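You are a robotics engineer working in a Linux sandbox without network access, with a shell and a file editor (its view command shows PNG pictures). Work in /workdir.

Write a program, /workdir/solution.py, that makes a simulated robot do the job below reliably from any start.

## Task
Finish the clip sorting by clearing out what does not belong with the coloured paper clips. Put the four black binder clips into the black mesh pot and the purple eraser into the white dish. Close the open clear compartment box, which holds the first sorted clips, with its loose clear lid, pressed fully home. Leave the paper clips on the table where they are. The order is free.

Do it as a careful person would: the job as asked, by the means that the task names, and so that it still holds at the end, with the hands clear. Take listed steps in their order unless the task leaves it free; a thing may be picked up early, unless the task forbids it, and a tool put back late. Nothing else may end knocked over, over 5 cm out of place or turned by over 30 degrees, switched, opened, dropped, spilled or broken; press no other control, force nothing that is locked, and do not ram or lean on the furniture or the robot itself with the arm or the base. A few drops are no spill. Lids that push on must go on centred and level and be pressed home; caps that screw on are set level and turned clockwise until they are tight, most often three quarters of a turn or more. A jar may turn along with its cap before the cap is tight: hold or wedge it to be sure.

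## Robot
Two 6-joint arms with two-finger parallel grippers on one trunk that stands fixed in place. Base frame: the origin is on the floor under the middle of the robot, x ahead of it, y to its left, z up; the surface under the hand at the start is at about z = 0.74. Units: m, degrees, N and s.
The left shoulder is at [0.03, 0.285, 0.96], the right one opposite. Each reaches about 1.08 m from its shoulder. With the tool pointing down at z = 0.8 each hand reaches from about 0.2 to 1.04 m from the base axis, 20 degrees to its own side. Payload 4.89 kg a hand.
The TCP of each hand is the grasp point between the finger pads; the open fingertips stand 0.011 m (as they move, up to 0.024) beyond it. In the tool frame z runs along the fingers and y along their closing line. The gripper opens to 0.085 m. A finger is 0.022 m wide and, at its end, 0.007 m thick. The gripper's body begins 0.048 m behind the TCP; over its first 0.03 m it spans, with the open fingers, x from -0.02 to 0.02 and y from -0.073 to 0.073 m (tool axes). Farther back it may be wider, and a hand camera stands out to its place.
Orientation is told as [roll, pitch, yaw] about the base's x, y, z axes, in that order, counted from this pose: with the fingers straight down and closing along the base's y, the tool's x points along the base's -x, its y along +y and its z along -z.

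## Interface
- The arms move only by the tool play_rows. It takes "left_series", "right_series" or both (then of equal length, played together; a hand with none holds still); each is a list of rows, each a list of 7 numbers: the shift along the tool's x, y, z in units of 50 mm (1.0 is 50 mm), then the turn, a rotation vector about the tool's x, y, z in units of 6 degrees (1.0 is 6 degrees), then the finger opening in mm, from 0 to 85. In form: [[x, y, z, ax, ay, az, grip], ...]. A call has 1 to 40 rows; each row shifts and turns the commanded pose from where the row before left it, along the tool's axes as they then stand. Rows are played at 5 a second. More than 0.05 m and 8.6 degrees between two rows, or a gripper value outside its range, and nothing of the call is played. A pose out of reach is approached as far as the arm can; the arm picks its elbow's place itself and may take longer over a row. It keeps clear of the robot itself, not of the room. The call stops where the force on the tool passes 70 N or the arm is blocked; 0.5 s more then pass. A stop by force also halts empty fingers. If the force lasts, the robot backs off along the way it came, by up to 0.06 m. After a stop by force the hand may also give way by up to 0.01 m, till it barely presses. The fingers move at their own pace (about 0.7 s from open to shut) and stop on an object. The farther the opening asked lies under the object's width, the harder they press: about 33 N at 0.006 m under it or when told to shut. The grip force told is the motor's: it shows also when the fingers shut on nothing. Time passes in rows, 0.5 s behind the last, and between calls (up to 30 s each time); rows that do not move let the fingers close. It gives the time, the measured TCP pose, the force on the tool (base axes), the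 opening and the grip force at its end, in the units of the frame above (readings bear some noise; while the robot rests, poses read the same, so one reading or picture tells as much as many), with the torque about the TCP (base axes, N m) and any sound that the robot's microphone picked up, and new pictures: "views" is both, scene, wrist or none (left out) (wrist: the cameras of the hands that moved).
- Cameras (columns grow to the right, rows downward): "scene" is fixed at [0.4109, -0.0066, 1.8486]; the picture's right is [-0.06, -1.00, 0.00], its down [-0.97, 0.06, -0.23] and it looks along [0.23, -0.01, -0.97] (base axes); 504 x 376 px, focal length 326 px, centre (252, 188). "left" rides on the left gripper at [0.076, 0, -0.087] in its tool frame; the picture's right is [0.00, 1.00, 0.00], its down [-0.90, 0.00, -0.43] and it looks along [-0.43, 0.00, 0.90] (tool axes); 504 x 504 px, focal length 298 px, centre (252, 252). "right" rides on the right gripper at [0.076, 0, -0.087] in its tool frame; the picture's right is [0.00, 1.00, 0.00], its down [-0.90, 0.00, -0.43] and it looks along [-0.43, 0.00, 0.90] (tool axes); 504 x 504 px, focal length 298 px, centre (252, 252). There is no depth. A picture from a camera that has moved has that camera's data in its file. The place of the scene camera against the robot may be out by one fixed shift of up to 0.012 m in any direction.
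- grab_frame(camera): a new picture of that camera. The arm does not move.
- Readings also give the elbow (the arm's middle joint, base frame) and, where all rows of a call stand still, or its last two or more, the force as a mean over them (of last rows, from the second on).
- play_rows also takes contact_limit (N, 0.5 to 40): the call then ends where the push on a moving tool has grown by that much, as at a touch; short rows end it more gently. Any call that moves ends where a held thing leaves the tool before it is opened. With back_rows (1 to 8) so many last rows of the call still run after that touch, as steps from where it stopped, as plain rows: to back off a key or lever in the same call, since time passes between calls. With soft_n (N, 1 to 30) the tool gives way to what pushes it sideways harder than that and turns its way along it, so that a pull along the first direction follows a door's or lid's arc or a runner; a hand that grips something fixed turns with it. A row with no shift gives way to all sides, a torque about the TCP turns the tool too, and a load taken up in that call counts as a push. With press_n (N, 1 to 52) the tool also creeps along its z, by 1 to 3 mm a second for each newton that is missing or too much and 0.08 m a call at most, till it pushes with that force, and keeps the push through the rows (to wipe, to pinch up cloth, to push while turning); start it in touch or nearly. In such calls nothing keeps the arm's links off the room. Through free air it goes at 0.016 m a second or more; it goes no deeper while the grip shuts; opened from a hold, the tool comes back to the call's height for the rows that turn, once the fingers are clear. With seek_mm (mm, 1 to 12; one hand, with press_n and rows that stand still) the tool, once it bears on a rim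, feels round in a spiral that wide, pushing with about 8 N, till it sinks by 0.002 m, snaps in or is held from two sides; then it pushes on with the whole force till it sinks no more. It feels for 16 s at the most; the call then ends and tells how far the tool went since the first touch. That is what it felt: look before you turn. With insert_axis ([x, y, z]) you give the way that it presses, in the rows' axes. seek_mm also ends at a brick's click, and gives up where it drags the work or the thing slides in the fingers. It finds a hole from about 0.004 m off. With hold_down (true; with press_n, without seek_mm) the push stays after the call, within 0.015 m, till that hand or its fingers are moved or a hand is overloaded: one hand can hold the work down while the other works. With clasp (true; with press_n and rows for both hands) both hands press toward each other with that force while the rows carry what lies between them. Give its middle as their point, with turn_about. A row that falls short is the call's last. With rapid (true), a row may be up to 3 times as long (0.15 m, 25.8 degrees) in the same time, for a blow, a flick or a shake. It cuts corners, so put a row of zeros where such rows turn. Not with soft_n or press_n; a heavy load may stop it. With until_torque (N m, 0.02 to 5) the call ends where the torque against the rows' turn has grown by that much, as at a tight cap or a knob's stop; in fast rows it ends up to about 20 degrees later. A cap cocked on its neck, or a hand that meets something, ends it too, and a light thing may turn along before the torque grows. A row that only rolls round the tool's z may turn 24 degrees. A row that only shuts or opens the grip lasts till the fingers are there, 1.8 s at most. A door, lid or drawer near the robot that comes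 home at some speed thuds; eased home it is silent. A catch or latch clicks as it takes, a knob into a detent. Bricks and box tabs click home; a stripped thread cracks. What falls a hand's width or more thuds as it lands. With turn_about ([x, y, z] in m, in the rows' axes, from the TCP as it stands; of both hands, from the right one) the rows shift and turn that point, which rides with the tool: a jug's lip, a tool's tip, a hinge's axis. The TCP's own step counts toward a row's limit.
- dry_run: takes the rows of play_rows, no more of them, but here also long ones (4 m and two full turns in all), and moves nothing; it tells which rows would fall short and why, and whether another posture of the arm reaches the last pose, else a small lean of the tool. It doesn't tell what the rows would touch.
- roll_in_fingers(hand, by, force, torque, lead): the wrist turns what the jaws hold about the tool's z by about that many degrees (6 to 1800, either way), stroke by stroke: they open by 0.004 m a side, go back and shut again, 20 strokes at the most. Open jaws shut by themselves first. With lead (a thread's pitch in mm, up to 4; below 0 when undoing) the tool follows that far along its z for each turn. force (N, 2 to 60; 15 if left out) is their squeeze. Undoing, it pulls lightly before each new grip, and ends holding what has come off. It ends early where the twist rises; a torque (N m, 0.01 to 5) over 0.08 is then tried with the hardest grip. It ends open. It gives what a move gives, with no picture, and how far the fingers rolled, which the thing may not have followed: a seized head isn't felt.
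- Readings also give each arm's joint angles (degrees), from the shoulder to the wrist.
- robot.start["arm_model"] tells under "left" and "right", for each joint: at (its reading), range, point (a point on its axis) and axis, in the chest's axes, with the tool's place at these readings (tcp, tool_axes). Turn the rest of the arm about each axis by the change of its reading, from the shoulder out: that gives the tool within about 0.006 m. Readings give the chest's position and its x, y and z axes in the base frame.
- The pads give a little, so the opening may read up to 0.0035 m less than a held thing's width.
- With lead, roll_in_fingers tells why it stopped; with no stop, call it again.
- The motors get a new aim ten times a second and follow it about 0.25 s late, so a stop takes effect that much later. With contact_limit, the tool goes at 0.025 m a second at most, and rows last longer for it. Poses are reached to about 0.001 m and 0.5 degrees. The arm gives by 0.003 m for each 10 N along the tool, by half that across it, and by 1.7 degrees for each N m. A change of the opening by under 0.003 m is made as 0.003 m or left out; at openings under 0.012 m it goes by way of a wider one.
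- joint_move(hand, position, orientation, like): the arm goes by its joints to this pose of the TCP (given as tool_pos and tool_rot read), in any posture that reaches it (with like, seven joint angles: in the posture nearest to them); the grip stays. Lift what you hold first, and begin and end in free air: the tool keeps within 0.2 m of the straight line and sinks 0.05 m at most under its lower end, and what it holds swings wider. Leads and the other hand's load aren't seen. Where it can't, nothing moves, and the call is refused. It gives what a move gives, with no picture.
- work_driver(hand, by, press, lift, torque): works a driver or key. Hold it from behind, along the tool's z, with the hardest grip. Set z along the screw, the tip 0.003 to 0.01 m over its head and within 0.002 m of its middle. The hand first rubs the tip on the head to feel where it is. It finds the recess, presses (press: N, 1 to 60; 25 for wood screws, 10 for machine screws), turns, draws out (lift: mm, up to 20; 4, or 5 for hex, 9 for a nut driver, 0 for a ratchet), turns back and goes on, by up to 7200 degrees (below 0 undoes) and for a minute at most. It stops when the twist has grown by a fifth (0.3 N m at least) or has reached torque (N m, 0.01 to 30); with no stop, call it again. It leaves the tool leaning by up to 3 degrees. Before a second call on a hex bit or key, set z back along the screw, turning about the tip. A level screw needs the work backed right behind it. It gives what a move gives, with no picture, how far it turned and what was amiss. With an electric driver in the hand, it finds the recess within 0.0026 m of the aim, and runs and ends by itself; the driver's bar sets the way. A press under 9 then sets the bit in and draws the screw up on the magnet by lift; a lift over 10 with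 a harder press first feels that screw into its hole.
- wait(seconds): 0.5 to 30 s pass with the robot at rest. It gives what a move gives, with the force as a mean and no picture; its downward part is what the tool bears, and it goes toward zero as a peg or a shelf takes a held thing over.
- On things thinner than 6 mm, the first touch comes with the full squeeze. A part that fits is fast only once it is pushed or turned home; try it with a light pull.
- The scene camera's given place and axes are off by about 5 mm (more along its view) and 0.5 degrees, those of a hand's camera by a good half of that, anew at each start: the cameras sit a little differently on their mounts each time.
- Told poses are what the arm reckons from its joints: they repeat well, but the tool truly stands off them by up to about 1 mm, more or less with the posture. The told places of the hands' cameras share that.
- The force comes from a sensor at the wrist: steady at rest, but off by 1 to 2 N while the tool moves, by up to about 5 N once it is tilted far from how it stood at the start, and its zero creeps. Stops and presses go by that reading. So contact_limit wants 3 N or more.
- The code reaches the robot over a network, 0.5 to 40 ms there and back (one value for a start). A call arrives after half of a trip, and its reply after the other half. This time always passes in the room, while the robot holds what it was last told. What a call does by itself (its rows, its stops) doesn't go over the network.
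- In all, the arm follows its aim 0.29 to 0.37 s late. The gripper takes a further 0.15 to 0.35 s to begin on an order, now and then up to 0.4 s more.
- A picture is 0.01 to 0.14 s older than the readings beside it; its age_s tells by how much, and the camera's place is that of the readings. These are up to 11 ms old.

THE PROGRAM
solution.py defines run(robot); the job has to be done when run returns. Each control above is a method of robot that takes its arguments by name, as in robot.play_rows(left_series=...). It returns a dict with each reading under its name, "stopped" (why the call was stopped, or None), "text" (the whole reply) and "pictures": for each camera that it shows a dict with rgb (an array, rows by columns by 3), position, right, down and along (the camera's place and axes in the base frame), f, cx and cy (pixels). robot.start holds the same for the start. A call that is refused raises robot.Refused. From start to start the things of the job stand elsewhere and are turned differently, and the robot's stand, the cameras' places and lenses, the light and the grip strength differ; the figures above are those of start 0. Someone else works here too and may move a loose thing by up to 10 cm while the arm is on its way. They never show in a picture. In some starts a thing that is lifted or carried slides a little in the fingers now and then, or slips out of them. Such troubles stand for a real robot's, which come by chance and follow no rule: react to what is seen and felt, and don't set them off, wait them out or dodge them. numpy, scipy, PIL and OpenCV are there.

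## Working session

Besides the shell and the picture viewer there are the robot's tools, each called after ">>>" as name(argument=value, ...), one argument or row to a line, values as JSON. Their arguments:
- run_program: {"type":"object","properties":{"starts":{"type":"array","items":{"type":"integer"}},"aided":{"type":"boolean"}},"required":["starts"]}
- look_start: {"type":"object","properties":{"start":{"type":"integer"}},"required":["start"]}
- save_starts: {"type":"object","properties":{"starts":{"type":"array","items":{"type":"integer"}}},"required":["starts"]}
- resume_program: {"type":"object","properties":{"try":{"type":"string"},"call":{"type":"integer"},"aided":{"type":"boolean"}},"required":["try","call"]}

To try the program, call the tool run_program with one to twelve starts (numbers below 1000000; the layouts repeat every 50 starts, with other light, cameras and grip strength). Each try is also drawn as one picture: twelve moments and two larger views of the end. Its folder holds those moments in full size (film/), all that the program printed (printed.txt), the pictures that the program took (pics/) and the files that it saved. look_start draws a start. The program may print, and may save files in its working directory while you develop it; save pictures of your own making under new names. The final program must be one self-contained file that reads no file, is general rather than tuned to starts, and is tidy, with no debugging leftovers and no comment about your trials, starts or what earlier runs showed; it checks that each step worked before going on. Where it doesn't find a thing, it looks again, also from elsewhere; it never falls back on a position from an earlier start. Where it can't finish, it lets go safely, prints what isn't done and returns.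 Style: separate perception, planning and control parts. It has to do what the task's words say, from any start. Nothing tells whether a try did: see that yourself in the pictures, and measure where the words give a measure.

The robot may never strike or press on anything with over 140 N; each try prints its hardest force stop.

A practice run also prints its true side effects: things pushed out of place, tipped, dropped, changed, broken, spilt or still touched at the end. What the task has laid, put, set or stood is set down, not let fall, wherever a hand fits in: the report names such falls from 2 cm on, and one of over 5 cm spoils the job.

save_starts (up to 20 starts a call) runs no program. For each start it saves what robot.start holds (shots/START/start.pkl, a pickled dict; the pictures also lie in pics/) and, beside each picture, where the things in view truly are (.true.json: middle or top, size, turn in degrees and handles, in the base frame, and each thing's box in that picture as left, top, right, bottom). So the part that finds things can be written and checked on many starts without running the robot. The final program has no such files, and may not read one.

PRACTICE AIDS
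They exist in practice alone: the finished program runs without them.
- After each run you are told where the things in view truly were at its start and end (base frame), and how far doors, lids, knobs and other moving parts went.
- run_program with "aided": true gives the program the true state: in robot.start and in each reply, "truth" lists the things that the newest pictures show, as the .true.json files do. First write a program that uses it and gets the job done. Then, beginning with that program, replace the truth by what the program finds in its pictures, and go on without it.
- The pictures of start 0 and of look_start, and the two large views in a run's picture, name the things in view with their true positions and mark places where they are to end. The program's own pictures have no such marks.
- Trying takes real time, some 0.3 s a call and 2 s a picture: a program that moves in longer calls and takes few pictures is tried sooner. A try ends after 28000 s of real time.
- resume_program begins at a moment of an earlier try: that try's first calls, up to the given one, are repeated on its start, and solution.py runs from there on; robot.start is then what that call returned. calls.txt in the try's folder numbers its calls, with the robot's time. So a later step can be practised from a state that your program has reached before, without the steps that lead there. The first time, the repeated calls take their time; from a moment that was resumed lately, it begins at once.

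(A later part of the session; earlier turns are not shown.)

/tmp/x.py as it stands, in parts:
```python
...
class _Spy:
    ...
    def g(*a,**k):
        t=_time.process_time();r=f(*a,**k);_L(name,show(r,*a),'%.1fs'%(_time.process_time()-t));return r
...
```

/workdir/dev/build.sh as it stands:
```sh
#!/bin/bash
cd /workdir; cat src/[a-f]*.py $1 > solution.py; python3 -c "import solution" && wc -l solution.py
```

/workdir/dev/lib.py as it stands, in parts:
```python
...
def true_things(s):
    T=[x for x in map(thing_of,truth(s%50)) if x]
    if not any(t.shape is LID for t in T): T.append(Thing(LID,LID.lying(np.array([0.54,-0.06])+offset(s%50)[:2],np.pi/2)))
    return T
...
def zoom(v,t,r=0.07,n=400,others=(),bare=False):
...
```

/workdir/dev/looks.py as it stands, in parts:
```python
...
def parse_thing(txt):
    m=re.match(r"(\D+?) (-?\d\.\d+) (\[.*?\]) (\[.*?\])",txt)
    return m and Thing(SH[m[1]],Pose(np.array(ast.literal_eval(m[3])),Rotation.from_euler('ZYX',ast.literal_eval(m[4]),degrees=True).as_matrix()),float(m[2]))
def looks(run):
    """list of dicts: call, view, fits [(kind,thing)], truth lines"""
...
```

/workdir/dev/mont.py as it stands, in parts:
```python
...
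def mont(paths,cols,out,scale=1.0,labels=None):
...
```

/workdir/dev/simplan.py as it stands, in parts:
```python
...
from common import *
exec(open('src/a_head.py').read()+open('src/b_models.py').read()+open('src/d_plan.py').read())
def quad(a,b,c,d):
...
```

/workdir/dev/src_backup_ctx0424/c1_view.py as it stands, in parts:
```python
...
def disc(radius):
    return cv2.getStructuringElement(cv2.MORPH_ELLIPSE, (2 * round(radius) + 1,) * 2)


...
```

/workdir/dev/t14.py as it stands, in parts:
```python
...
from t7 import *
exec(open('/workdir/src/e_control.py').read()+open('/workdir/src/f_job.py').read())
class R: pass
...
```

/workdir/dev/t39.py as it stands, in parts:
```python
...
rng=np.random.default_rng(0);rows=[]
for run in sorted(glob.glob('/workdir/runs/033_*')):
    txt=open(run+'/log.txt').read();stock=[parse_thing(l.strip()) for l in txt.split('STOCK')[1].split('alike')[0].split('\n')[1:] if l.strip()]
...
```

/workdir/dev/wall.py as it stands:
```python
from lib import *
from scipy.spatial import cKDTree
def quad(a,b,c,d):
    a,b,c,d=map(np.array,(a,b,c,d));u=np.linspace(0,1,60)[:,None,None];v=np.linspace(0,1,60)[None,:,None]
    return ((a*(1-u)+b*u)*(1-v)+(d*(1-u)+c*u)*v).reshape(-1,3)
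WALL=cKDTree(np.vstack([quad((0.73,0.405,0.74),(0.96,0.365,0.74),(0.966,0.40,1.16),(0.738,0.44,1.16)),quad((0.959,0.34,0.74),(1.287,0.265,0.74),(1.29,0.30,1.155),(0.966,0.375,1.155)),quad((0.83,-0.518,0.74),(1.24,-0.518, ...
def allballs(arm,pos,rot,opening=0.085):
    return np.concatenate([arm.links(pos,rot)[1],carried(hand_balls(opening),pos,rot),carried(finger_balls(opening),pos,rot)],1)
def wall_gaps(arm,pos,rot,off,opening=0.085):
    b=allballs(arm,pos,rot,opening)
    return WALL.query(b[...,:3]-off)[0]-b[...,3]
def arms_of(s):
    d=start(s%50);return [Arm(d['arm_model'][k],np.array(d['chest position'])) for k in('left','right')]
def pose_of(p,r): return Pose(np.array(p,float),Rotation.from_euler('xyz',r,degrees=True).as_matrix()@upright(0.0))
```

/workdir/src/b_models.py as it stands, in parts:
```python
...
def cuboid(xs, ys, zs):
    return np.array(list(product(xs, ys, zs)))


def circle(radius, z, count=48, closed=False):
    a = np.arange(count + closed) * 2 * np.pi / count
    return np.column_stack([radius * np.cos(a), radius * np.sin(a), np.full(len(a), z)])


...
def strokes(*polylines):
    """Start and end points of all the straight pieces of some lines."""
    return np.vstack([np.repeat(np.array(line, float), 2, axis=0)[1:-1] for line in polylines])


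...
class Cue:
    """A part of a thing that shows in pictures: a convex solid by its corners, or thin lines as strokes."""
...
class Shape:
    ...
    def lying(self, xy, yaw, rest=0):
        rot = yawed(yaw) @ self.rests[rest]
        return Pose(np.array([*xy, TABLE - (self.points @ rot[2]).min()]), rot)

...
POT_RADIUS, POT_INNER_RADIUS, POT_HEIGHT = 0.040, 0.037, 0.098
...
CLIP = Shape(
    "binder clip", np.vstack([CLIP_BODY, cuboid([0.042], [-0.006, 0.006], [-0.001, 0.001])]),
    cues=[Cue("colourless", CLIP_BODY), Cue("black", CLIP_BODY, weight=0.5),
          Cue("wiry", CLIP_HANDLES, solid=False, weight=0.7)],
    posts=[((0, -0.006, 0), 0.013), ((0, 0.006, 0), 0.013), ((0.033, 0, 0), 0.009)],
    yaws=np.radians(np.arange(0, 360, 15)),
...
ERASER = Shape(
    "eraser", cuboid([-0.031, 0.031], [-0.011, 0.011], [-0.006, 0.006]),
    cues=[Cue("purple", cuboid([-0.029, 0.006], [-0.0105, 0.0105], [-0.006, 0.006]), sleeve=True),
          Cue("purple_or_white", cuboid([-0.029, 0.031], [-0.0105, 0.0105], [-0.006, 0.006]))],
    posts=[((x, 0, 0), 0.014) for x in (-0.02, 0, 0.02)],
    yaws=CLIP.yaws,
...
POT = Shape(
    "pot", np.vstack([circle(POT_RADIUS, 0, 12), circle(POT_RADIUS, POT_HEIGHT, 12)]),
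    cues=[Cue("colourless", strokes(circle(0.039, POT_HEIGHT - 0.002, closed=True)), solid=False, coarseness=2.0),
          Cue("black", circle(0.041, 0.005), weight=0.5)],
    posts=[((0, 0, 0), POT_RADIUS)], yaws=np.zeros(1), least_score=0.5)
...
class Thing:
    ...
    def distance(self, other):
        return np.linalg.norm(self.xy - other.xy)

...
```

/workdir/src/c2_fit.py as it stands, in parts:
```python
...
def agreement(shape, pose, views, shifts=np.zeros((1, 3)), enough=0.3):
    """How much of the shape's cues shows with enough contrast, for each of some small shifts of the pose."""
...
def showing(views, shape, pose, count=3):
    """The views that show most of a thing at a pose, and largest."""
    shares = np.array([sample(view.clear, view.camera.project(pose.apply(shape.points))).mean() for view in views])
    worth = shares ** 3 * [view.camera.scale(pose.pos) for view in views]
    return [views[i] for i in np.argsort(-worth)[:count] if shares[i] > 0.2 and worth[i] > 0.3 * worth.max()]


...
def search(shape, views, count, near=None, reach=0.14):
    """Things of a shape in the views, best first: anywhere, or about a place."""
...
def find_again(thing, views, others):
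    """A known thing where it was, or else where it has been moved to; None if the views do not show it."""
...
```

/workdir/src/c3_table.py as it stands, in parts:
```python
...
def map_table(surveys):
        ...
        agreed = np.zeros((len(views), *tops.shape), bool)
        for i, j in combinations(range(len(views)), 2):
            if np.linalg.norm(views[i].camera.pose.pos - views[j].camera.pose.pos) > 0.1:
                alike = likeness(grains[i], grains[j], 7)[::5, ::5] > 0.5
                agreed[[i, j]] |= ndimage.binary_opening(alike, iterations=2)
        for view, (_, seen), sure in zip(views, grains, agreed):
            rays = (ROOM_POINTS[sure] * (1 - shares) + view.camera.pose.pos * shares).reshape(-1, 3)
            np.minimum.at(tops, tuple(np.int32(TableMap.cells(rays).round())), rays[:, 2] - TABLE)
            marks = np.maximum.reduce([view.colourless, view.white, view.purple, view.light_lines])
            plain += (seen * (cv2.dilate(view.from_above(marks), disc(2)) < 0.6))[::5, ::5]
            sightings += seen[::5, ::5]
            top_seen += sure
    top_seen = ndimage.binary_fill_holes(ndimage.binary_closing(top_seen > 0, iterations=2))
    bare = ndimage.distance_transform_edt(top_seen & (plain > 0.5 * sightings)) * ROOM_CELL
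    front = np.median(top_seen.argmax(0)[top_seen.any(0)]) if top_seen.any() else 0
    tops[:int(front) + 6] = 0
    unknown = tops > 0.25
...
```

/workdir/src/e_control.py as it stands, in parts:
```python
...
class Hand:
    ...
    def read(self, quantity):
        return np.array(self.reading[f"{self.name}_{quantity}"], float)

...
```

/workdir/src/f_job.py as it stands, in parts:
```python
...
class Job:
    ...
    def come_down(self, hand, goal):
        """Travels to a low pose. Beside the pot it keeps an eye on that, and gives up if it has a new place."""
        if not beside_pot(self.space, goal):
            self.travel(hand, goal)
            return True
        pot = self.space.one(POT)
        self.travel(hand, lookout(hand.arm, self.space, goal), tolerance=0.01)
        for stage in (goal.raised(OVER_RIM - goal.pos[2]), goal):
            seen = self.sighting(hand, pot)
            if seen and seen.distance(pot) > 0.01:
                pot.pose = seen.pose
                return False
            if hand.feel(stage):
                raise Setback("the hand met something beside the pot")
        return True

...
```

>>> run_program(
  starts=[206,222,229,212,213,201],
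  aided=true,
)

```text
start 206: the program ran to its end; ended at 433 s after 194 calls; force stops 0; side effects: none; picture: runs/034_start206/film.png
truly, at the start (base frame, m): compartment box middle [0.34, 0.053, 0.75], turned -90.0 degrees; binder clip middle [0.727, -0.156, 0.748], turned 111.0 degrees; pen pot middle [0.58, -0.18, 0.789], turned 142.0 degrees; binder clip middle [0.65, -0.06, 0.748], turned -60.0 degrees; binder clip middle [0.655, 0.152, 0.748], turned 122.0 degrees; binder clip middle [0.556, -0.018, 0.748], turned 36.0 degrees; eraser middle [0.791, 0.188, 0.746], turned -38.0 degrees; weighing dish middle [0.92, -0.192, 0.752], turned -108.0 degrees; power key middle [0.568, -0.295, 0.757], slid to -0.0 (shut 0.0, open 0.002); tare key middle [0.568, -0.375, 0.757], slid to -0.0 (shut 0.0, open 0.002); counting scale middle [0.61, -0.335, 0.751], turned -90.0 degrees; paper clip middle [0.353, 0.081, 0.743], turned -90.0 degrees; paper clip middle [0.327, 0.081, 0.743], turned -90.0 degrees; outer white lead middle [0.718, 0.355, 0.743]; paper clip middle [0.353, 0.019, 0.743], turned -90.0 degrees; inner white lead middle [0.708, 0.377, 0.743]
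truly, at the end (base frame, m): compartment box middle [0.344, 0.048, 0.75], turned -91.0 degrees; binder clip middle [0.579, -0.174, 0.764], turned 139.0 degrees; pen pot middle [0.581, -0.18, 0.789], turned 142.0 degrees; binder clip middle [0.583, -0.183, 0.752], turned -86.0 degrees; binder clip middle [0.575, -0.185, 0.773], turned 111.0 degrees; binder clip middle [0.591, -0.174, 0.755], turned 17.0 degrees; eraser middle [0.918, -0.192, 0.762], turned -56.0 degrees; weighing dish middle [0.919, -0.191, 0.752], turned -107.0 degrees
truly, parts that move: power key slides from 0 (shut) to 2 (open) mm: -0 at the start, -0 to -0 on the way, -0 at the end; tare key slides from 0 (shut) to 2 (open) mm: -0 at the start, -0 to -0 on the way, -0 at the end; blue-edged board turns from 4 (shut) to -50 (open) degrees: 0 at the start, 0 to 0 on the way, 0 at the end; wide cable flap turns from 0 (shut) to 100 (open) degrees: -0 at the start, -0 to -0 on the way, -0 at the end; narrow cable flap turns from 0 (shut) to 100 (open) degrees: -0 at the start, -0 to -0 on the way, -0 at the end
The job is done.

start 222: the program ran to its end; ended at 435 s after 193 calls; force stops 0; side effects: none; picture: runs/034_start222/film.png
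truly, at the start (base frame, m): compartment box middle [0.49, 0.053, 0.75], turned -90.0 degrees; binder clip middle [0.89, -0.14, 0.748], turned -90.0 degrees; pen pot middle [0.767, -0.181, 0.789], turned 1.0 degrees; binder clip middle [0.754, -0.09, 0.748], turned 68.0 degrees; binder clip middle [0.867, 0.134, 0.748], turned -39.0 degrees; binder clip middle [0.618, -0.039, 0.748], turned 94.0 degrees; eraser middle [0.829, 0.053, 0.746], turned 73.0 degrees; weighing dish middle [1.022, -0.239, 0.752], turned -68.0 degrees; power key middle [0.718, -0.295, 0.757], slid to -0.0 (shut 0.0, open 0.002); tare key middle [0.718, -0.375, 0.757], slid to -0.0 (shut 0.0, open 0.002); counting scale middle [0.76, -0.335, 0.751], turned -90.0 degrees; paper clip middle [0.503, 0.08, 0.743], turned -90.0 degrees; paper clip middle [0.477, 0.081, 0.743], turned -90.0 degrees; paper clip middle [0.503, 0.019, 0.743], turned -90.0 degrees; paper clip middle [0.477, 0.019, 0.743], turned -90.0 degrees; box lid middle [0.54, -0.11, 0.743], turned -90.0 degrees
truly, at the end (base frame, m): compartment box middle [0.494, 0.049, 0.75], turned -91.0 degrees; binder clip middle [0.753, -0.162, 0.771], turned 32.0 degrees; pen pot middle [0.767, -0.182, 0.789], turned 1.0 degrees; binder clip middle [0.765, -0.2, 0.769], turned 90.0 degrees; binder clip middle [0.774, -0.17, 0.772], turned 99.0 degrees; binder clip middle [0.785, -0.188, 0.769], turned 109.0 degrees; eraser middle [1.021, -0.24, 0.761], turned 20.0 degrees; weighing dish middle [1.021, -0.241, 0.752], turned -67.0 degrees
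truly, parts that move: power key slides from 0 (shut) to 2 (open) mm: -0 at the start, -0 to -0 on the way, -0 at the end; tare key slides from 0 (shut) to 2 (open) mm: -0 at the start, -0 to -0 on the way, -0 at the end; wide cable flap turns from 0 (shut) to 100 (open) degrees: -0 at the start, -0 to -0 on the way, -0 at the end
The job is done.

start 229: the program ran to its end; ended at 444 s after 192 calls; force stops 0; side effects: none; picture: runs/034_start229/film.png
truly, at the start (base frame, m): compartment box middle [0.49, 0.103, 0.75], turned -90.0 degrees; binder clip middle [0.882, -0.149, 0.748], turned 156.0 degrees; pen pot middle [0.667, -0.108, 0.789], turned 24.0 degrees; binder clip middle [0.796, -0.059, 0.748], turned -119.0 degrees; binder clip middle [0.869, 0.118, 0.748], turned -178.0 degrees; binder clip middle [0.716, 0.057, 0.748], turned 26.0 degrees; eraser middle [0.835, 0.222, 0.746], turned -23.0 degrees; weighing dish middle [0.99, -0.228, 0.752], turned -175.0 degrees; power key middle [0.718, -0.245, 0.757], slid to -0.0 (shut 0.0, open 0.002); tare key middle [0.718, -0.325, 0.757], slid to -0.0 (shut 0.0, open 0.002); counting scale middle [0.76, -0.285, 0.751], turned -90.0 degrees; paper clip middle [0.477, 0.131, 0.743], turned -90.0 degrees; box lid middle [0.54, -0.06, 0.743], turned -90.0 degrees; paper clip middle [0.503, 0.069, 0.743], turned -90.0 degrees; paper clip middle [0.477, 0.069, 0.743], turned -90.0 degrees; pick-up magnet middle [0.75, -0.51, 0.77], turned -90.0 degrees
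truly, at the end (base frame, m): compartment box middle [0.495, 0.097, 0.75], turned -90.0 degrees; binder clip middle [0.662, -0.102, 0.769], turned 129.0 degrees; pen pot middle [0.667, -0.108, 0.789], turned 23.0 degrees; binder clip middle [0.671, -0.112, 0.752], turned -127.0 degrees; binder clip middle [0.663, -0.118, 0.777], turned 160.0 degrees; binder clip middle [0.672, -0.106, 0.763], turned 19.0 degrees; eraser middle [0.987, -0.228, 0.761], turned -65.0 degrees; weighing dish middle [0.99, -0.227, 0.752], turned -176.0 degrees
truly, parts that move: power key slides from 0 (shut) to 2 (open) mm: -0 at the start, -0 to -0 on the way, -0 at the end; tare key slides from 0 (shut) to 2 (open) mm: -0 at the start, -0 to -0 on the way, -0 at the end; blue-edged board turns from 4 (shut) to -50 (open) degrees: 0 at the start, 0 to 0 on the way, 0 at the end
The job is done.

start 212: the program ran to its end; ended at 539 s after 236 calls; force stops 0; side effects: none; picture: runs/034_start212/film.png
truly, at the start (base frame, m): compartment box middle [0.34, 0.053, 0.75], turned -90.0 degrees; binder clip middle [0.762, -0.111, 0.748], turned -83.0 degrees; pen pot middle [0.522, -0.183, 0.789], turned -103.0 degrees; binder clip middle [0.672, -0.055, 0.748], turned -121.0 degrees; binder clip middle [0.677, 0.197, 0.748], turned 30.0 degrees; binder clip middle [0.416, -0.03, 0.748], turned 87.0 degrees; eraser middle [0.605, 0.116, 0.746], turned 133.0 degrees; weighing dish middle [0.921, -0.088, 0.752], turned -134.0 degrees; tare key middle [0.568, -0.375, 0.757], slid to -0.0 (shut 0.0, open 0.002); counting scale middle [0.61, -0.335, 0.751], turned -90.0 degrees; power key middle [0.568, -0.295, 0.757], slid to -0.0 (shut 0.0, open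 0.002); short cardboard screen middle [0.888, -0.546, 0.935], turned -90.0 degrees; pick-up magnet middle [0.6, -0.56, 0.77], turned -90.0 degrees; paper clip middle [0.353, 0.081, 0.743], turned -90.0 degrees; computer mouse middle [0.8, -0.498, 0.763], turned -82.0 degrees; paper clip middle [0.353, 0.019, 0.743], turned -90.0 degrees
truly, at the end (base frame, m): compartment box middle [0.344, 0.049, 0.75], turned -90.0 degrees; binder clip middle [0.517, -0.184, 0.773], turned -98.0 degrees; pen pot middle [0.523, -0.185, 0.789], turned -104.0 degrees; binder clip middle [0.528, -0.187, 0.758], turned 86.0 degrees; binder clip middle [0.525, -0.192, 0.779], turned 19.0 degrees; binder clip middle [0.517, -0.182, 0.752], turned 72.0 degrees; eraser middle [0.919, -0.093, 0.761], turned 73.0 degrees; weighing dish middle [0.92, -0.092, 0.752], turned -135.0 degrees
truly, parts that move: tare key slides from 0 (shut) to 2 (open) mm: -0 at the start, -0 to -0 on the way, -0 at the end; power key slides from 0 (shut) to 2 (open) mm: -0 at the start, -0 to -0 on the way, -0 at the end; blue-edged board turns from 4 (shut) to -50 (open) degrees: 0 at the start, 0 to 0 on the way, 0 at the end; wide cable flap turns from 0 (shut) to 100 (open) degrees: -0 at the start, -0 to -0 on the way, -0 at the end
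Looking again, since the lid slipped from the fingers.
The job is done.

start 213: the program ran to its end; ended at 418 s after 182 calls; force stops 0; side effects: none; picture: runs/034_start213/film.png
truly, at the start (base frame, m): compartment box middle [0.49, 0.103, 0.75], turned -90.0 degrees; binder clip middle [0.873, -0.104, 0.748], turned -165.0 degrees; pen pot middle [0.738, -0.145, 0.789], turned -27.0 degrees; binder clip middle [0.774, 0.002, 0.748], turned 109.0 degrees; binder clip middle [0.839, 0.198, 0.748], turned -132.0 degrees; binder clip middle [0.606, 0.045, 0.748], turned -32.0 degrees; eraser middle [0.834, 0.098, 0.746], turned 6.0 degrees; weighing dish middle [1.023, -0.069, 0.752], turned 2.0 degrees; power key middle [0.718, -0.245, 0.757], slid to -0.0 (shut 0.0, open 0.002); tare key middle [0.718, -0.325, 0.757], slid to -0.0 (shut 0.0, open 0.002); counting scale middle [0.76, -0.285, 0.751], turned -90.0 degrees; paper clip middle [0.503, 0.13, 0.743], turned -90.0 degrees; paper clip middle [0.477, 0.131, 0.743], turned -90.0 degrees; paper clip middle [0.503, 0.069, 0.743], turned -90.0 degrees; paper clip middle [0.477, 0.069, 0.743], turned -90.0 degrees; box lid middle [0.54, -0.06, 0.743], turned -90.0 degrees
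truly, at the end (base frame, m): compartment box middle [0.495, 0.099, 0.75], turned -91.0 degrees; pen pot middle [0.737, -0.145, 0.789], turned -26.0 degrees; binder clip middle [0.734, -0.158, 0.756], turned 90.0 degrees; binder clip middle [0.738, -0.14, 0.772], turned -136.0 degrees; binder clip middle [0.731, -0.145, 0.764], turned -30.0 degrees; eraser middle [1.023, -0.068, 0.761], turned 23.0 degrees; weighing dish middle [1.023, -0.069, 0.752], turned 2.0 degrees
truly, parts that move: power key slides from 0 (shut) to 2 (open) mm: -0 at the start, -0 to -0 on the way, -0 at the end; tare key slides from 0 (shut) to 2 (open) mm: -0 at the start, -0 to -0 on the way, -0 at the end
The job is done.

start 201: the program ran to its end; ended at 758 s after 323 calls; force stops 0; side effects: none; picture: runs/034_start201/film.png
truly, at the start (base frame, m): compartment box middle [0.49, 0.103, 0.75], turned -90.0 degrees; binder clip middle [0.89, -0.09, 0.748], turned -90.0 degrees; pen pot middle [0.64, -0.151, 0.789], turned -93.0 degrees; binder clip middle [0.742, -0.05, 0.748], turned -157.0 degrees; binder clip middle [0.791, 0.225, 0.748], turned -111.0 degrees; binder clip middle [0.662, -0.005, 0.748], turned 123.0 degrees; eraser middle [0.722, 0.258, 0.746], turned 79.0 degrees; weighing dish middle [0.902, -0.257, 0.752], turned 8.0 degrees; power key middle [0.718, -0.245, 0.757], slid to -0.0 (shut 0.0, open 0.002); tare key middle [0.718, -0.325, 0.757], slid to -0.0 (shut 0.0, open 0.002); counting scale middle [0.76, -0.285, 0.751], turned -90.0 degrees; box lid middle [0.54, -0.06, 0.743], turned -90.0 degrees; paper clip middle [0.477, 0.131, 0.743], turned -90.0 degrees; paper clip middle [0.503, 0.069, 0.743], turned -90.0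 degrees; pick-up magnet middle [0.75, -0.51, 0.77], turned -90.0 degrees
truly, at the end (base frame, m): compartment box middle [0.496, 0.098, 0.75], turned -90.0 degrees; binder clip middle [0.635, -0.144, 0.764], turned -56.0 degrees; pen pot middle [0.641, -0.15, 0.789], turned -93.0 degrees; binder clip middle [0.646, -0.148, 0.752], turned -172.0 degrees; binder clip middle [0.644, -0.148, 0.771], turned -151.0 degrees; binder clip middle [0.64, -0.163, 0.756], turned 103.0 degrees; eraser middle [0.903, -0.257, 0.762], turned 21.0 degrees; weighing dish middle [0.903, -0.257, 0.752], turned 8.0 degrees
truly, parts that move: power key slides from 0 (shut) to 2 (open) mm: -0 at the start, -0 to -0 on the way, -0 at the end; tare key slides from 0 (shut) to 2 (open) mm: -0 at the start, -0 to -0 on the way, -0 at the end; blue-edged board turns from 4 (shut) to -50 (open) degrees: 0 at the start, 0 to 0 on the way, 0 at the end
Looking again, since the binder clip slipped from the fingers.
Looking again, since the eraser slipped from the fingers.
Looking again, since the eraser slipped from the fingers.
The job is done.
```

```bash
cd /workdir && for r in runs/034_*; do echo $r; grep -n "FALSIFIED\|find_again pot\|find_again None" $r/log.txt | grep -A2 FALSIFIED | cut -c1-130; done; python3 dev/summ.py 034 | cut -c1-200; python3 dev/summ.py 031 | cut -c1-200
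```

```text
runs/034_start201
105:FALSIFIED pot 0.90 [0.5937, -0.2044, 0.74] [0.0, 0.0, 0.0]
132:find_again pot 0.72 [0.6411, -0.1514, 0.74] [0.0, 0.0, 0.0] moved [47.4 53.   0. ] 0.1s
139:find_again pot 0.85 [0.6402, -0.1521, 0.74] [0.0, 0.0, 0.0] moved [-0.9 -0.7  0. ] 0.1s
--
154:FALSIFIED pot 0.90 [0.6254, -0.2205, 0.74] [0.0, 0.0, 0.0]
186:find_again pot 0.80 [0.6383, -0.1507, 0.74] [0.0, 0.0, 0.0] moved [12.9 69.7  0. ] 0.1s
194:find_again pot 0.83 [0.6385, -0.1507, 0.74] [0.0, 0.0, 0.0] moved [0.1 0.  0. ] 0.1s
runs/034_start206
95:FALSIFIED pot 0.90 [0.5476, -0.2434, 0.74] [0.0, 0.0, 0.0]
101:find_again pot 0.87 [0.5818, -0.1784, 0.74] [0.0, 0.0, 0.0] moved [34.2 65.   0. ] 0.1s
106:find_again pot 0.87 [0.5814, -0.1782, 0.74] [0.0, 0.0, 0.0] moved [-0.3  0.1  0. ] 0.1s
--
164:FALSIFIED pot 0.90 [0.5885, -0.2497, 0.74] [0.0, 0.0, 0.0]
193:find_again pot 0.56 [0.5803, -0.1816, 0.74] [0.0, 0.0, 0.0] moved [-8.2 68.1  0. ] 0.1s
201:find_again pot 0.84 [0.5799, -0.18, 0.74] [0.0, 0.0, 0.0] moved [-0.4  1.6  0. ] 0.1s
runs/034_start212
190:FALSIFIED pot 0.92 [0.5577, -0.2429, 0.74] [0.0, 0.0, 0.0]
224:find_again pot 0.55 [0.5239, -0.1838, 0.74] [0.0, 0.0, 0.0] moved [-33.8  59.    0. ] 0.1s
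231:find_again pot 0.86 [0.5226, -0.1824, 0.74] [0.0, 0.0, 0.0] moved [-1.2  1.5  0. ] 0.1s
--
247:FALSIFIED pot 0.92 [0.4731, -0.2318, 0.74] [0.0, 0.0, 0.0]
271:find_again pot 0.89 [0.5237, -0.1835, 0.74] [0.0, 0.0, 0.0] moved [50.7 48.3  0. ] 0.1s
279:find_again pot 0.87 [0.5239, -0.1832, 0.74] [0.0, 0.0, 0.0] moved [0.1 0.3 0. ] 0.1s
runs/034_start213
95:FALSIFIED pot 0.91 [0.6728, -0.1727, 0.74] [0.0, 0.0, 0.0]
127:find_again pot 0.85 [0.737, -0.1449, 0.74] [0.0, 0.0, 0.0] moved [64.2 27.8  0. ] 0.1s
135:find_again pot 0.83 [0.7373, -0.1448, 0.74] [0.0, 0.0, 0.0] moved [0.3 0.1 0. ] 0.1s
--
154:FALSIFIED pot 0.91 [0.7151, -0.2112, 0.74] [0.0, 0.0, 0.0]
183:find_again pot 0.83 [0.7358, -0.1454, 0.74] [0.0, 0.0, 0.0] moved [20.7 65.8  0. ] 0.1s
191:find_again pot 0.86 [0.7368, -0.1453, 0.74] [0.0, 0.0, 0.0] moved [1.  0.1 0. ] 0.1s
runs/034_start222
94:FALSIFIED pot 0.90 [0.764, -0.2513, 0.74] [0.0, 0.0, 0.0]
103:find_again pot 0.89 [0.7679, -0.1822, 0.74] [0.0, 0.0, 0.0] moved [ 3.9 69.1  0. ] 0.1s
108:find_again pot 0.87 [0.7668, -0.1822, 0.74] [0.0, 0.0, 0.0] moved [-1.1 -0.   0. ] 0.1s
--
156:FALSIFIED pot 0.90 [0.7009, -0.2059, 0.74] [0.0, 0.0, 0.0]
163:find_again pot 0.93 [0.7653, -0.1815, 0.74] [0.0, 0.0, 0.0] moved [64.3 24.4  0. ] 0.1s
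168:find_again pot 0.87 [0.7686, -0.1817, 0.74] [0.0, 0.0, 0.0] moved [ 3.3 -0.2  0. ] 0.1s
runs/034_start229
103:FALSIFIED pot 0.91 [0.6036, -0.1394, 0.74] [0.0, 0.0, 0.0]
111:find_again pot 0.86 [0.6677, -0.108, 0.74] [0.0, 0.0, 0.0] moved [64.1 31.4  0. ] 0.1s
116:find_again pot 0.86 [0.6677, -0.1081, 0.74] [0.0, 0.0, 0.0] moved [ 0.  -0.1  0. ] 0.1s
--
161:FALSIFIED pot 0.91 [0.6433, -0.1741, 0.74] [0.0, 0.0, 0.0]
189:find_again pot 0.94 [0.666, -0.1073, 0.74] [0.0, 0.0, 0.0] moved [22.7 66.8  0. ] 0.1s
197:find_again pot 0.82 [0.6661, -0.107, 0.74] [0.0, 0.0, 0.0] moved [0.1 0.3 0. ] 0.1s
201 p90 d00 b90 e98 l89 c92 c90 c90 c89 | lid  | lastclip [] | close p71 l93 b93 c83 e89 N10 d97 none2 | hand 0.37 | tries 1 press 1 | slid 2.2 | wall 0.060
206 p90 d00 b90 e99 l94 c94 c92 c91 c91 | lid  | lastclip [(1.18, -0.05, 0.7)] | close l93 b94 p49 c63 e97 d98 none0 | hand 0.53 | tries 1 press 1 | slid 2.2 | wall 0.057
212 p91 d00 b89 e98 l92 c96 c95 c94 c91 | lid 93 | lastclip [(1.18, -0.05, 0.71)] | close p43 l92 N10 b94 c86 e97 d72 none1 | hand 0.43 | tries 1 press 1 | slid 3.6 | wall 0.057
213 p91 d99 b93 e98 l90 c96 c96 c95 c94 | lid  | lastclip [(0.93, 0.05, 0.66)] | close l93 b94 c84 p72 e95 d99 none0 | hand 0.46 | tries 1 press 1 | slid 1.8 | wall 0.044
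222 p90 d99 b92 e97 l89 c94 c93 c91 c90 | lid  | lastclip [] | close l94 b95 p77 c75 N10 e97 d63 none2 | hand 0.38 | tries 1 press 1 | slid 1.8 | wall 0.096
229 p91 d99 b92 e99 l91 c96 c95 c92 c90 | lid  | lastclip [] | close p61 l94 b92 c86 e95 d84 none0 | hand 0.52 | tries 1 press 1 | slid 2.2 | wall 0.068
156 p89 d99 b86 e99 l90 c91 c90 c88 c88 | lid  | lastclip [(1.18, -0.05, 0.7)] | close l94 b93 p73 c80 e98 d93 none0 | hand 0.49 | tries 1 press 1 | slid 1.7 | wall 0.057
164 p93 d99 b87 e98 l93 c96 c95 c94 c93 | lid  | lastclip [(1.28, 0.05, 0.72)] | close p65 l91 b94 c85 e98 d95 none0 | hand 0.46 | tries 1 press 1 | slid 2.5 | wall 0.041
165 p89 d99 b87 e97 l89 c92 c89 c86 c76 | lid  | lastclip [(0.88, -0.09, 0.92)] | close p55 l85 b93 c53 N100 e97 d99 none1 | hand 0.42 | tries 1 press 1 | slid 2.2 | wall 0.037
166 p91 d99 b88 e98 l91 c96 c96 c95 c93 | lid  | lastclip [(1.27, -0.05, 0.71)] | close l92 b96 c77 p66 e99 d97 none0 | hand 0.39 | tries 1 press 1 | slid 2.7 | wall 0.073
167 p92 d99 b90 e99 l94 c95 c92 c92 c90 | lid  | lastclip [(1.23, -0.0, 0.72)] | close p56 l94 b90 N10 c87 e88 d97 none1 | hand 0.46 | tries 1 press 1 | slid 2.1 | wall 0.069
168 p80 d93 b90 e99 l95 c97 c94 c93 c87 | lid  | lastclip [(0.84, -0.11, 0.97)] | close l95 b94 c81 p67 e94 d97 none0 | hand 0.44 | tries 2 press 1 | slid 1.8 | wall 0.089
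169 p63 d99 b94 e98 l94 c95 c93 c92 c92 | lid  | lastclip [(0.98, 0.05, 0.65)] | close N10 l93 b89 c84 p65 e97 d97 none1 | hand 0.55 | tries 1 press 1 | slid 2.4 | wall 0.072
200 p90 d99 b91 e96 l91 c96 c94 c92 c92 | lid  | lastclip [(0.71, -0.24, 0.61)] | close p69 l93 b95 c84 e96 d90 none0 | hand 0.39 | tries 1 press 1 | slid 1.8 | wall 0.061
72 p92 d00 b92 e97 l91 c93 c90 c89 c89 | lid  | lastclip [(0.93, 0.0, 0.62)] | close l94 b90 p62 c69 e97 d59 none0 | hand 0.41 | tries 1 press 1 | slid 2.2 | wall 0.105
79 p92 d99 b91 e98 l89 c93 c93 c92 c91 | lid  | lastclip [(0.91, 0.1, 0.62)] | close p71 l93 b94 c77 e98 d98 none0 | hand 0.49 | tries 1 press 1 | slid 1.5 | wall 0.058
```

```bash
cd /workdir && grep -n "search pot\|mount_error\|search binder" runs/031_start169/log.txt | head -8 | cut -c1-220; sed -n '/STOCK/,/alike/p' runs/031_start169/log.txt | head -12;  grep -n "search binder\|mount_error" runs/031_start165/log.txt | head -4| cut -c1-220; cd dev; python3 - <<'EOF'
from looks import *
ims=[]
for run,t in (('031_start169',Thing(POT,POT.lying((0.524,-0.246),0))),('031_start168',Thing(POT,POT.lying((0.434,-0.271),0)))):
    V=[l['get']() for l in looks('/workdir/runs/'+run)[:16]]
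    for v in showing(V,POT,t.pose,6):
        im=zoom(v,t,0.1,250,bare=True);cv2.putText(im,'%.2f'%agreement(POT,t.pose,[v],cuboid(*[np.linspace(-0.002,0.002,9)]*2,[0])).max(),(3,14),0,0.5,(0,255,255),1);ims.append(im)
    while len(ims)%6: ims.append(0*ims[0])
mont(ims,6,'/workdir/view/g.png',1)
EOF
```

```text
20:mount_error [0.0027, 0.0032, -0.0024, 0.001, 0.0027, 0.0057] 4.4s
40:mount_error [0.0006, -0.0004, -0.0017, 0.0012, -0.0016, 0.0008] 4.5s
41:search pot [([0.52, -0.25], 0.63)] 1.2s
47:search binder clip [([0.92, -0.09], 0.95), ([0.87, -0.05], 0.93), ([0.91, 0.22], 0.92), ([0.73, 0.02], 0.92), ([0.98, 0.05], 0.64), ([0.96, 0.1], 0.62)] 16.6s
65:search pot [] 0.0s
124:search pot [([0.53, -0.25], 0.73)] 0.0s
132:search pot [([0.52, -0.25], 0.76)] 0.0s
140:search binder clip [] 1.2s
STOCK 30s 
    pot 0.63 [0.5238, -0.2471, 0.74] [0.0, 0.0, 0.0] 
    dish 0.99 [0.9477, -0.2646, 0.74] [0.0, 0.0, 0.0] 
    box 0.94 [0.5393, 0.0997, 0.74] [90.1, 0.0, 0.0] 
    eraser 0.98 [0.7833, -0.0378, 0.746] [158.6, 0.0, 0.0] 
    lid 0.94 [0.5892, -0.0609, 0.74] [89.8, 0.0, 0.0] 
    binder clip 0.95 [0.924, -0.0906, 0.7469] [0.1, 8.0, 0.0] 
    binder clip 0.93 [0.8656, -0.046, 0.7469] [85.4, 8.0, 0.0] 
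    binder clip 0.92 [0.9085, 0.2207, 0.7469] [88.0, 8.0, 0.0] 
    binder clip 0.92 [0.733, 0.0216, 0.7469] [160.1, 8.0, 0.0] 
    alike [([0.98, 0.05], 0.64), ([0.96, 0.1], 0.62)] in dish False out 4
STOCK 23s 
20:mount_error [0.0007, -0.0017, 0.0049, 0.0015, -0.0085, -0.0014] 4.6s
40:mount_error [-0.0004, -0.0031, -0.0003, 0.0063, 0.0001, -0.0014] 4.4s
47:search binder clip [([0.88, -0.09], 0.92), ([0.7, 0.01], 0.89), ([0.76, -0.05], 0.86), ([0.82, 0.25], 0.76)] 9.6s
170:search binder clip [([0.88, -0.09], 0.92), ([0.82, 0.25], 0.89), ([0.7, 0.01], 0.86), ([0.79, -0.09], 0.71)] 10.3s
```

View /workdir/view/g.png

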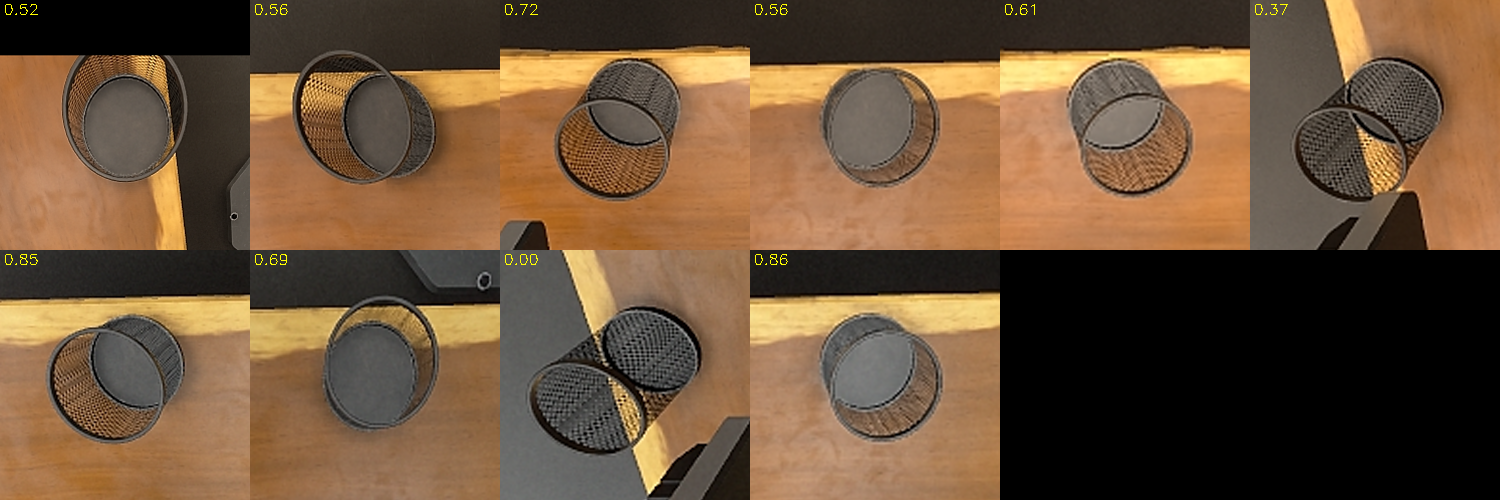

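```bash
cd /workdir && python3 - <<'EOF'
import glob,re,ast,numpy as np
sv=[];cl=[]
for run in sorted(glob.glob('/workdir/runs/0[123]*')):
    if int(run.split('/')[-1][:3])<18 or run.split('/')[-1][:3] in('030','033','032'): continue
    try: L=open(run+'/log.txt').read().split('\n')
    except: continue
    for i,l in enumerate(L):
        if l.startswith('search pot') and i+1<len(L) and L[i+1].startswith('search dish'):
            f=ast.literal_eval(l[11:l.rindex(']')+1]);sv.append((f[0][1] if f else 0,run[-12:],f))
        if l.startswith('find_again pot') and L[i-1].startswith('find_in_hand') or l.startswith('find_again pot') and L[i-2].startswith('find_in_hand'):
            cl.append((float(l.split()[2]),run[-12:]))
print(len(sv));[print(s) for s in sorted(sv)[:14]];print('seconds',[s for s in sv if len(s[2])>1][:10]);print(len(cl),sorted(cl)[:14])
EOF
```

```text
229
(0, '029_start156', [])
(0, '029_start156', [])
(0, '029_start156', [])
(0, '029_start156', [])
(0.54, '/018_start68', [([0.43, -0.27], 0.54)])
(0.59, '/018_start68', [([0.43, -0.27], 0.59)])
(0.61, '/018_start69', [([0.52, -0.25], 0.61)])
(0.63, '031_start169', [([0.52, -0.25], 0.63)])
(0.71, '025_start119', [([0.52, -0.25], 0.71)])
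(0.72, '031_start169', [([0.53, -0.25], 0.72)])
(0.73, '/018_start69', [([0.53, -0.25], 0.73)])
(0.76, '025_start118', [([0.43, -0.27], 0.76)])
(0.76, '025_start118', [([0.44, -0.27], 0.76)])
(0.77, '/018_start68', [([0.43, -0.27], 0.77)])
seconds [(0.89, '/018_start62', [([0.52, -0.18], 0.89), ([0.91, 0.61], 0.5)]), (0.89, '024_start100', [([0.61, -0.23], 0.89), ([1.18, 0.13], 0.57)]), (0.88, '024_start100', [([0.61, -0.23], 0.88), ([1.18, 0.13], 0.54)]), (0.9, '024_start108', [([0.55, -0.31], 0.9), ([1.18, 0.13], 0.54)]), (0.9, '029_start154', [([0.57, -0.2], 0.9), ([1.23, 0.13], 0.55)]), (0.88, '029_start154', [([0.58, -0.2], 0.88), ([1.23, 0.13], 0.55)]), (0.89, '029_start154', [([0.58, -0.2], 0.89), ([1.22, 0.13], 0.6)])]
616 [(0.48, '/021_start72'), (0.55, '024_start111'), (0.55, '029_start153'), (0.55, '034_start212'), (0.56, '034_start206'), (0.57, '028_start177'), (0.58, '029_start159'), (0.59, '/018_start60'), (0.59, '024_start104'), (0.59, '024_start112'), (0.61, '/018_start68'), (0.62, '024_start109'), (0.62, '024_start112'), (0.64, '/021_start75')]
```

```bash
cd /workdir && cat > dev/t41.py <<'EOF'
from looks import *
import dataclasses
RIMS=strokes(circle(0.039, POT_HEIGHT - 0.002, closed=True));BASE=circle(0.041,0.005)
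def var(*cues): return dataclasses.replace(POT,cues=list(cues),least_score=0.36)
rim=Cue("colourless",RIMS,solid=False,coarseness=2.0)
VAR={'A':var(rim,Cue("black",BASE,weight=0.5)),'B':var(rim,Cue("colourless",BASE,weight=0.5)),
     'C':var(rim,Cue("colourless",BASE,weight=0.4),Cue("black",BASE,weight=0.3),Cue("wiry",RIMS,solid=False,coarseness=2.0,weight=0.4))}
def nofloor(v):
    w=copy(v);c=cv2.resize(np.uint8(v.colourless>0.5),None,fx=.25,fy=.25,interpolation=cv2.INTER_NEAREST)
    f=cv2.morphologyEx(c,cv2.MORPH_OPEN,disc(15*v.pixels_per_mm))
    w.clear=v.clear*(1-cv2.resize(f,v.rgb.shape[1::-1],interpolation=cv2.INTER_NEAREST));return w
runs=['018_start68','018_start69','031_start169','025_start119','025_start118','031_start168','024_start100','029_start154','018_start62','024_start108','021_start72','024_start111','028_start177','031_start166','029_start157','031_start165']
for run in runs:
    s=int(run.split('start')[1]);true=[t for t in true_things(s) if t.shape is POT][0]
    V=[l['get']() for l in looks('/workdir/runs/'+run)[:16]];[(v.colourless,v.black,v.wiry) for v in V];W=[nofloor(v) for v in V];out=''
    for n,views in(('',V),('f',W)):
        for k,sh in VAR.items():
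            f=search(sh,views,4);t=[x for x in f if x.distance(true)<0.02];o=[x.score for x in f if x.distance(true)>=0.02]
            out+=f" {k}{n} {t[0].score if t else 0:.2f}/{max(o+[0]):.2f}"+(f"({t[0].distance(true)*1000:.0f})" if t else '')
    print(run,out,flush=True)
EOF
cd dev; python3 t41.py
```

```text
018_start68  A 0.74/0.40(1) B 0.74/0.00(1) C 0.72/0.00(1) Af 0.74/0.40(1) Bf 0.74/0.00(1) Cf 0.72/0.00(1)
018_start69  A 0.67/0.46(1) B 0.79/0.46(1) C 0.71/0.43(1) Af 0.67/0.46(1) Bf 0.79/0.46(1) Cf 0.71/0.43(1)
031_start169  A 0.63/0.41(1) B 0.73/0.41(1) C 0.68/0.40(1) Af 0.63/0.41(1) Bf 0.73/0.41(1) Cf 0.68/0.40(1)
025_start119  A 0.71/0.42(1) B 0.82/0.42(1) C 0.72/0.00(1) Af 0.71/0.40(1) Bf 0.82/0.41(1) Cf 0.72/0.00(1)
025_start118  A 0.76/0.41(2) B 0.76/0.44(2) C 0.74/0.40(2) Af 0.76/0.41(2) Bf 0.76/0.44(2) Cf 0.74/0.40(2)
031_start168  A 0.80/0.43(2) B 0.81/0.41(2) C 0.79/0.40(1) Af 0.80/0.41(1) Bf 0.81/0.41(1) Cf 0.79/0.00(1)
024_start100  A 0.89/0.57(1) B 0.89/0.57(1) C 0.86/0.53(1) Af 0.89/0.57(1) Bf 0.89/0.57(1) Cf 0.86/0.53(1)
029_start154  A 0.90/0.55(0) B 0.91/0.55(0) C 0.86/0.48(0) Af 0.90/0.55(0) Bf 0.91/0.55(0) Cf 0.86/0.48(0)
018_start62  A 0.90/0.44(3) B 0.90/0.44(3) C 0.85/0.00(3) Af 0.90/0.40(3) Bf 0.90/0.43(3) Cf 0.85/0.00(3)
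024_start108  A 0.90/0.00(0) B 0.90/0.44(0) C 0.87/0.00(0) Af 0.90/0.40(0) Bf 0.90/0.40(0) Cf 0.87/0.00(0)
021_start72  A 0.92/0.40(1) B 0.92/0.40(1) C 0.90/0.00(1) Af 0.92/0.40(1) Bf 0.92/0.40(1) Cf 0.90/0.00(1)
024_start111  A 0.90/0.43(1) B 0.90/0.43(1) C 0.86/0.40(1) Af 0.90/0.42(1) Bf 0.90/0.42(1) Cf 0.86/0.40(1)
028_start177  A 0.93/0.40(1) B 0.93/0.40(1) C 0.91/0.00(1) Af 0.93/0.43(1) Bf 0.93/0.43(1) Cf 0.91/0.00(1)
031_start166  A 0.91/0.42(2) B 0.91/0.41(2) C 0.88/0.00(2) Af 0.91/0.40(2) Bf 0.91/0.00(2) Cf 0.88/0.00(2)
029_start157  A 0.88/0.00(1) B 0.88/0.00(1) C 0.84/0.00(1) Af 0.88/0.00(1) Bf 0.88/0.00(1) Cf 0.84/0.00(1)
031_start165  A 0.89/0.41(1) B 0.89/0.41(1) C 0.84/0.00(1) Af 0.89/0.00(1) Bf 0.89/0.00(1) Cf 0.84/0.00(1)
```

```bash
cd /workdir && cat > dev/t42.py <<'EOF'
from looks import *
import dataclasses
B=dataclasses.replace(POT,cues=[POT.cues[0],Cue("colourless",POT.cues[1].points,weight=0.5)])
rng=np.random.default_rng(1);R=[]
for run in sorted(glob.glob('/workdir/runs/02[589]_*')+glob.glob('/workdir/runs/03[0134]_*')):
    if '029_start156' in run: continue
    s=int(run.split('start')[1]);txt=open(run+'/log.txt').read()
    stock=[parse_thing(l.strip()) for l in txt.split('STOCK')[1].split('alike')[0].split('\n')[1:] if l.strip()]
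    pot=[t for t in stock if t.shape is POT][0];xl=run.split('/')[-1][:3] in('030','033')
    for l in looks(run):
        F={t.shape:t for k,t in l['fits'] if t};tr=[ast.literal_eval(re.search(r'\[.*?\]',x)[0]) for x in l['truth'] if x.startswith('pen pot')]
        if not(POT in F or xl and l['call']>40): continue
        if not tr and not xl: continue
        xy=np.array(tr[0][:2]) if tr else pot.xy
        v=l['get']();oth=[F[CLIP]] if CLIP in F else [t for t in stock if t.shape in(CLIP,ERASER)]
        a=rng.uniform(0,6.28);d=rng.choice([0.002,0.002,0.07])*np.array([np.cos(a),np.sin(a)]);row=[s,l['call'],CLIP in F]
        for sh in(POT,B):
            f=find_again(Thing(sh,POT.lying(xy+d,0)),[v],oth);row+=[np.nan,0] if f is None else [np.linalg.norm(f.xy-xy)*1000,f.score]
        R.append(row)
R=np.array(R,float)
for held in(1,0):
    r=R[R[:,2]==held];print('held',held,len(r))
    for c in(3,5): print('  none',np.isnan(r[:,c]).sum(),'err pct',np.nanpercentile(r[:,c],[50,90,99,100]).round(1),'score pct',np.percentile(r[r[:,c+1]>0,c+1],[0,2,10,50]).round(2))
print(R[(R[:,3]>8)|(R[:,5]>8)].round(2))
EOF
cd dev; timeout 570 python3 t42.py
```

```text
held 1 366
  none 1 err pct [1.2 2.5 4.1 6.5] score pct [0.53 0.61 0.7  0.84]
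  none 1 err pct [1.2 2.6 4.1 6.4] score pct [0.53 0.61 0.7  0.83]
held 0 353
  none 109 err pct [ 1.6  4.   6.2 12.1] score pct [0.42 0.43 0.59 0.84]
  none 111 err pct [ 1.6  4.   6.3 12.1] score pct [0.43 0.48 0.59 0.83]
[[213.    92.     0.    12.09   0.49  12.09   0.49]]
```

```bash
cd /workdir && python3 - <<'EOF'
p='src/b_models.py';s=open(p).read()
old='''Cue("black", circle(0.041, 0.005), weight=0.5)]'''
assert old in s;s=s.replace(old,'''Cue("colourless", circle(0.041, 0.005), weight=0.5)]''');open(p,'w').write(s)
p='src/f_job.py';s=open(p).read()
old='''            if seen and seen.distance(pot) > 0.01:
'''
assert old in s;s=s.replace(old,'''            if seen and seen.distance(pot) > 0.015:
''');open(p,'w').write(s)
EOF
dev/build.sh dev/trace.py
```

```text
1788 solution.py
```

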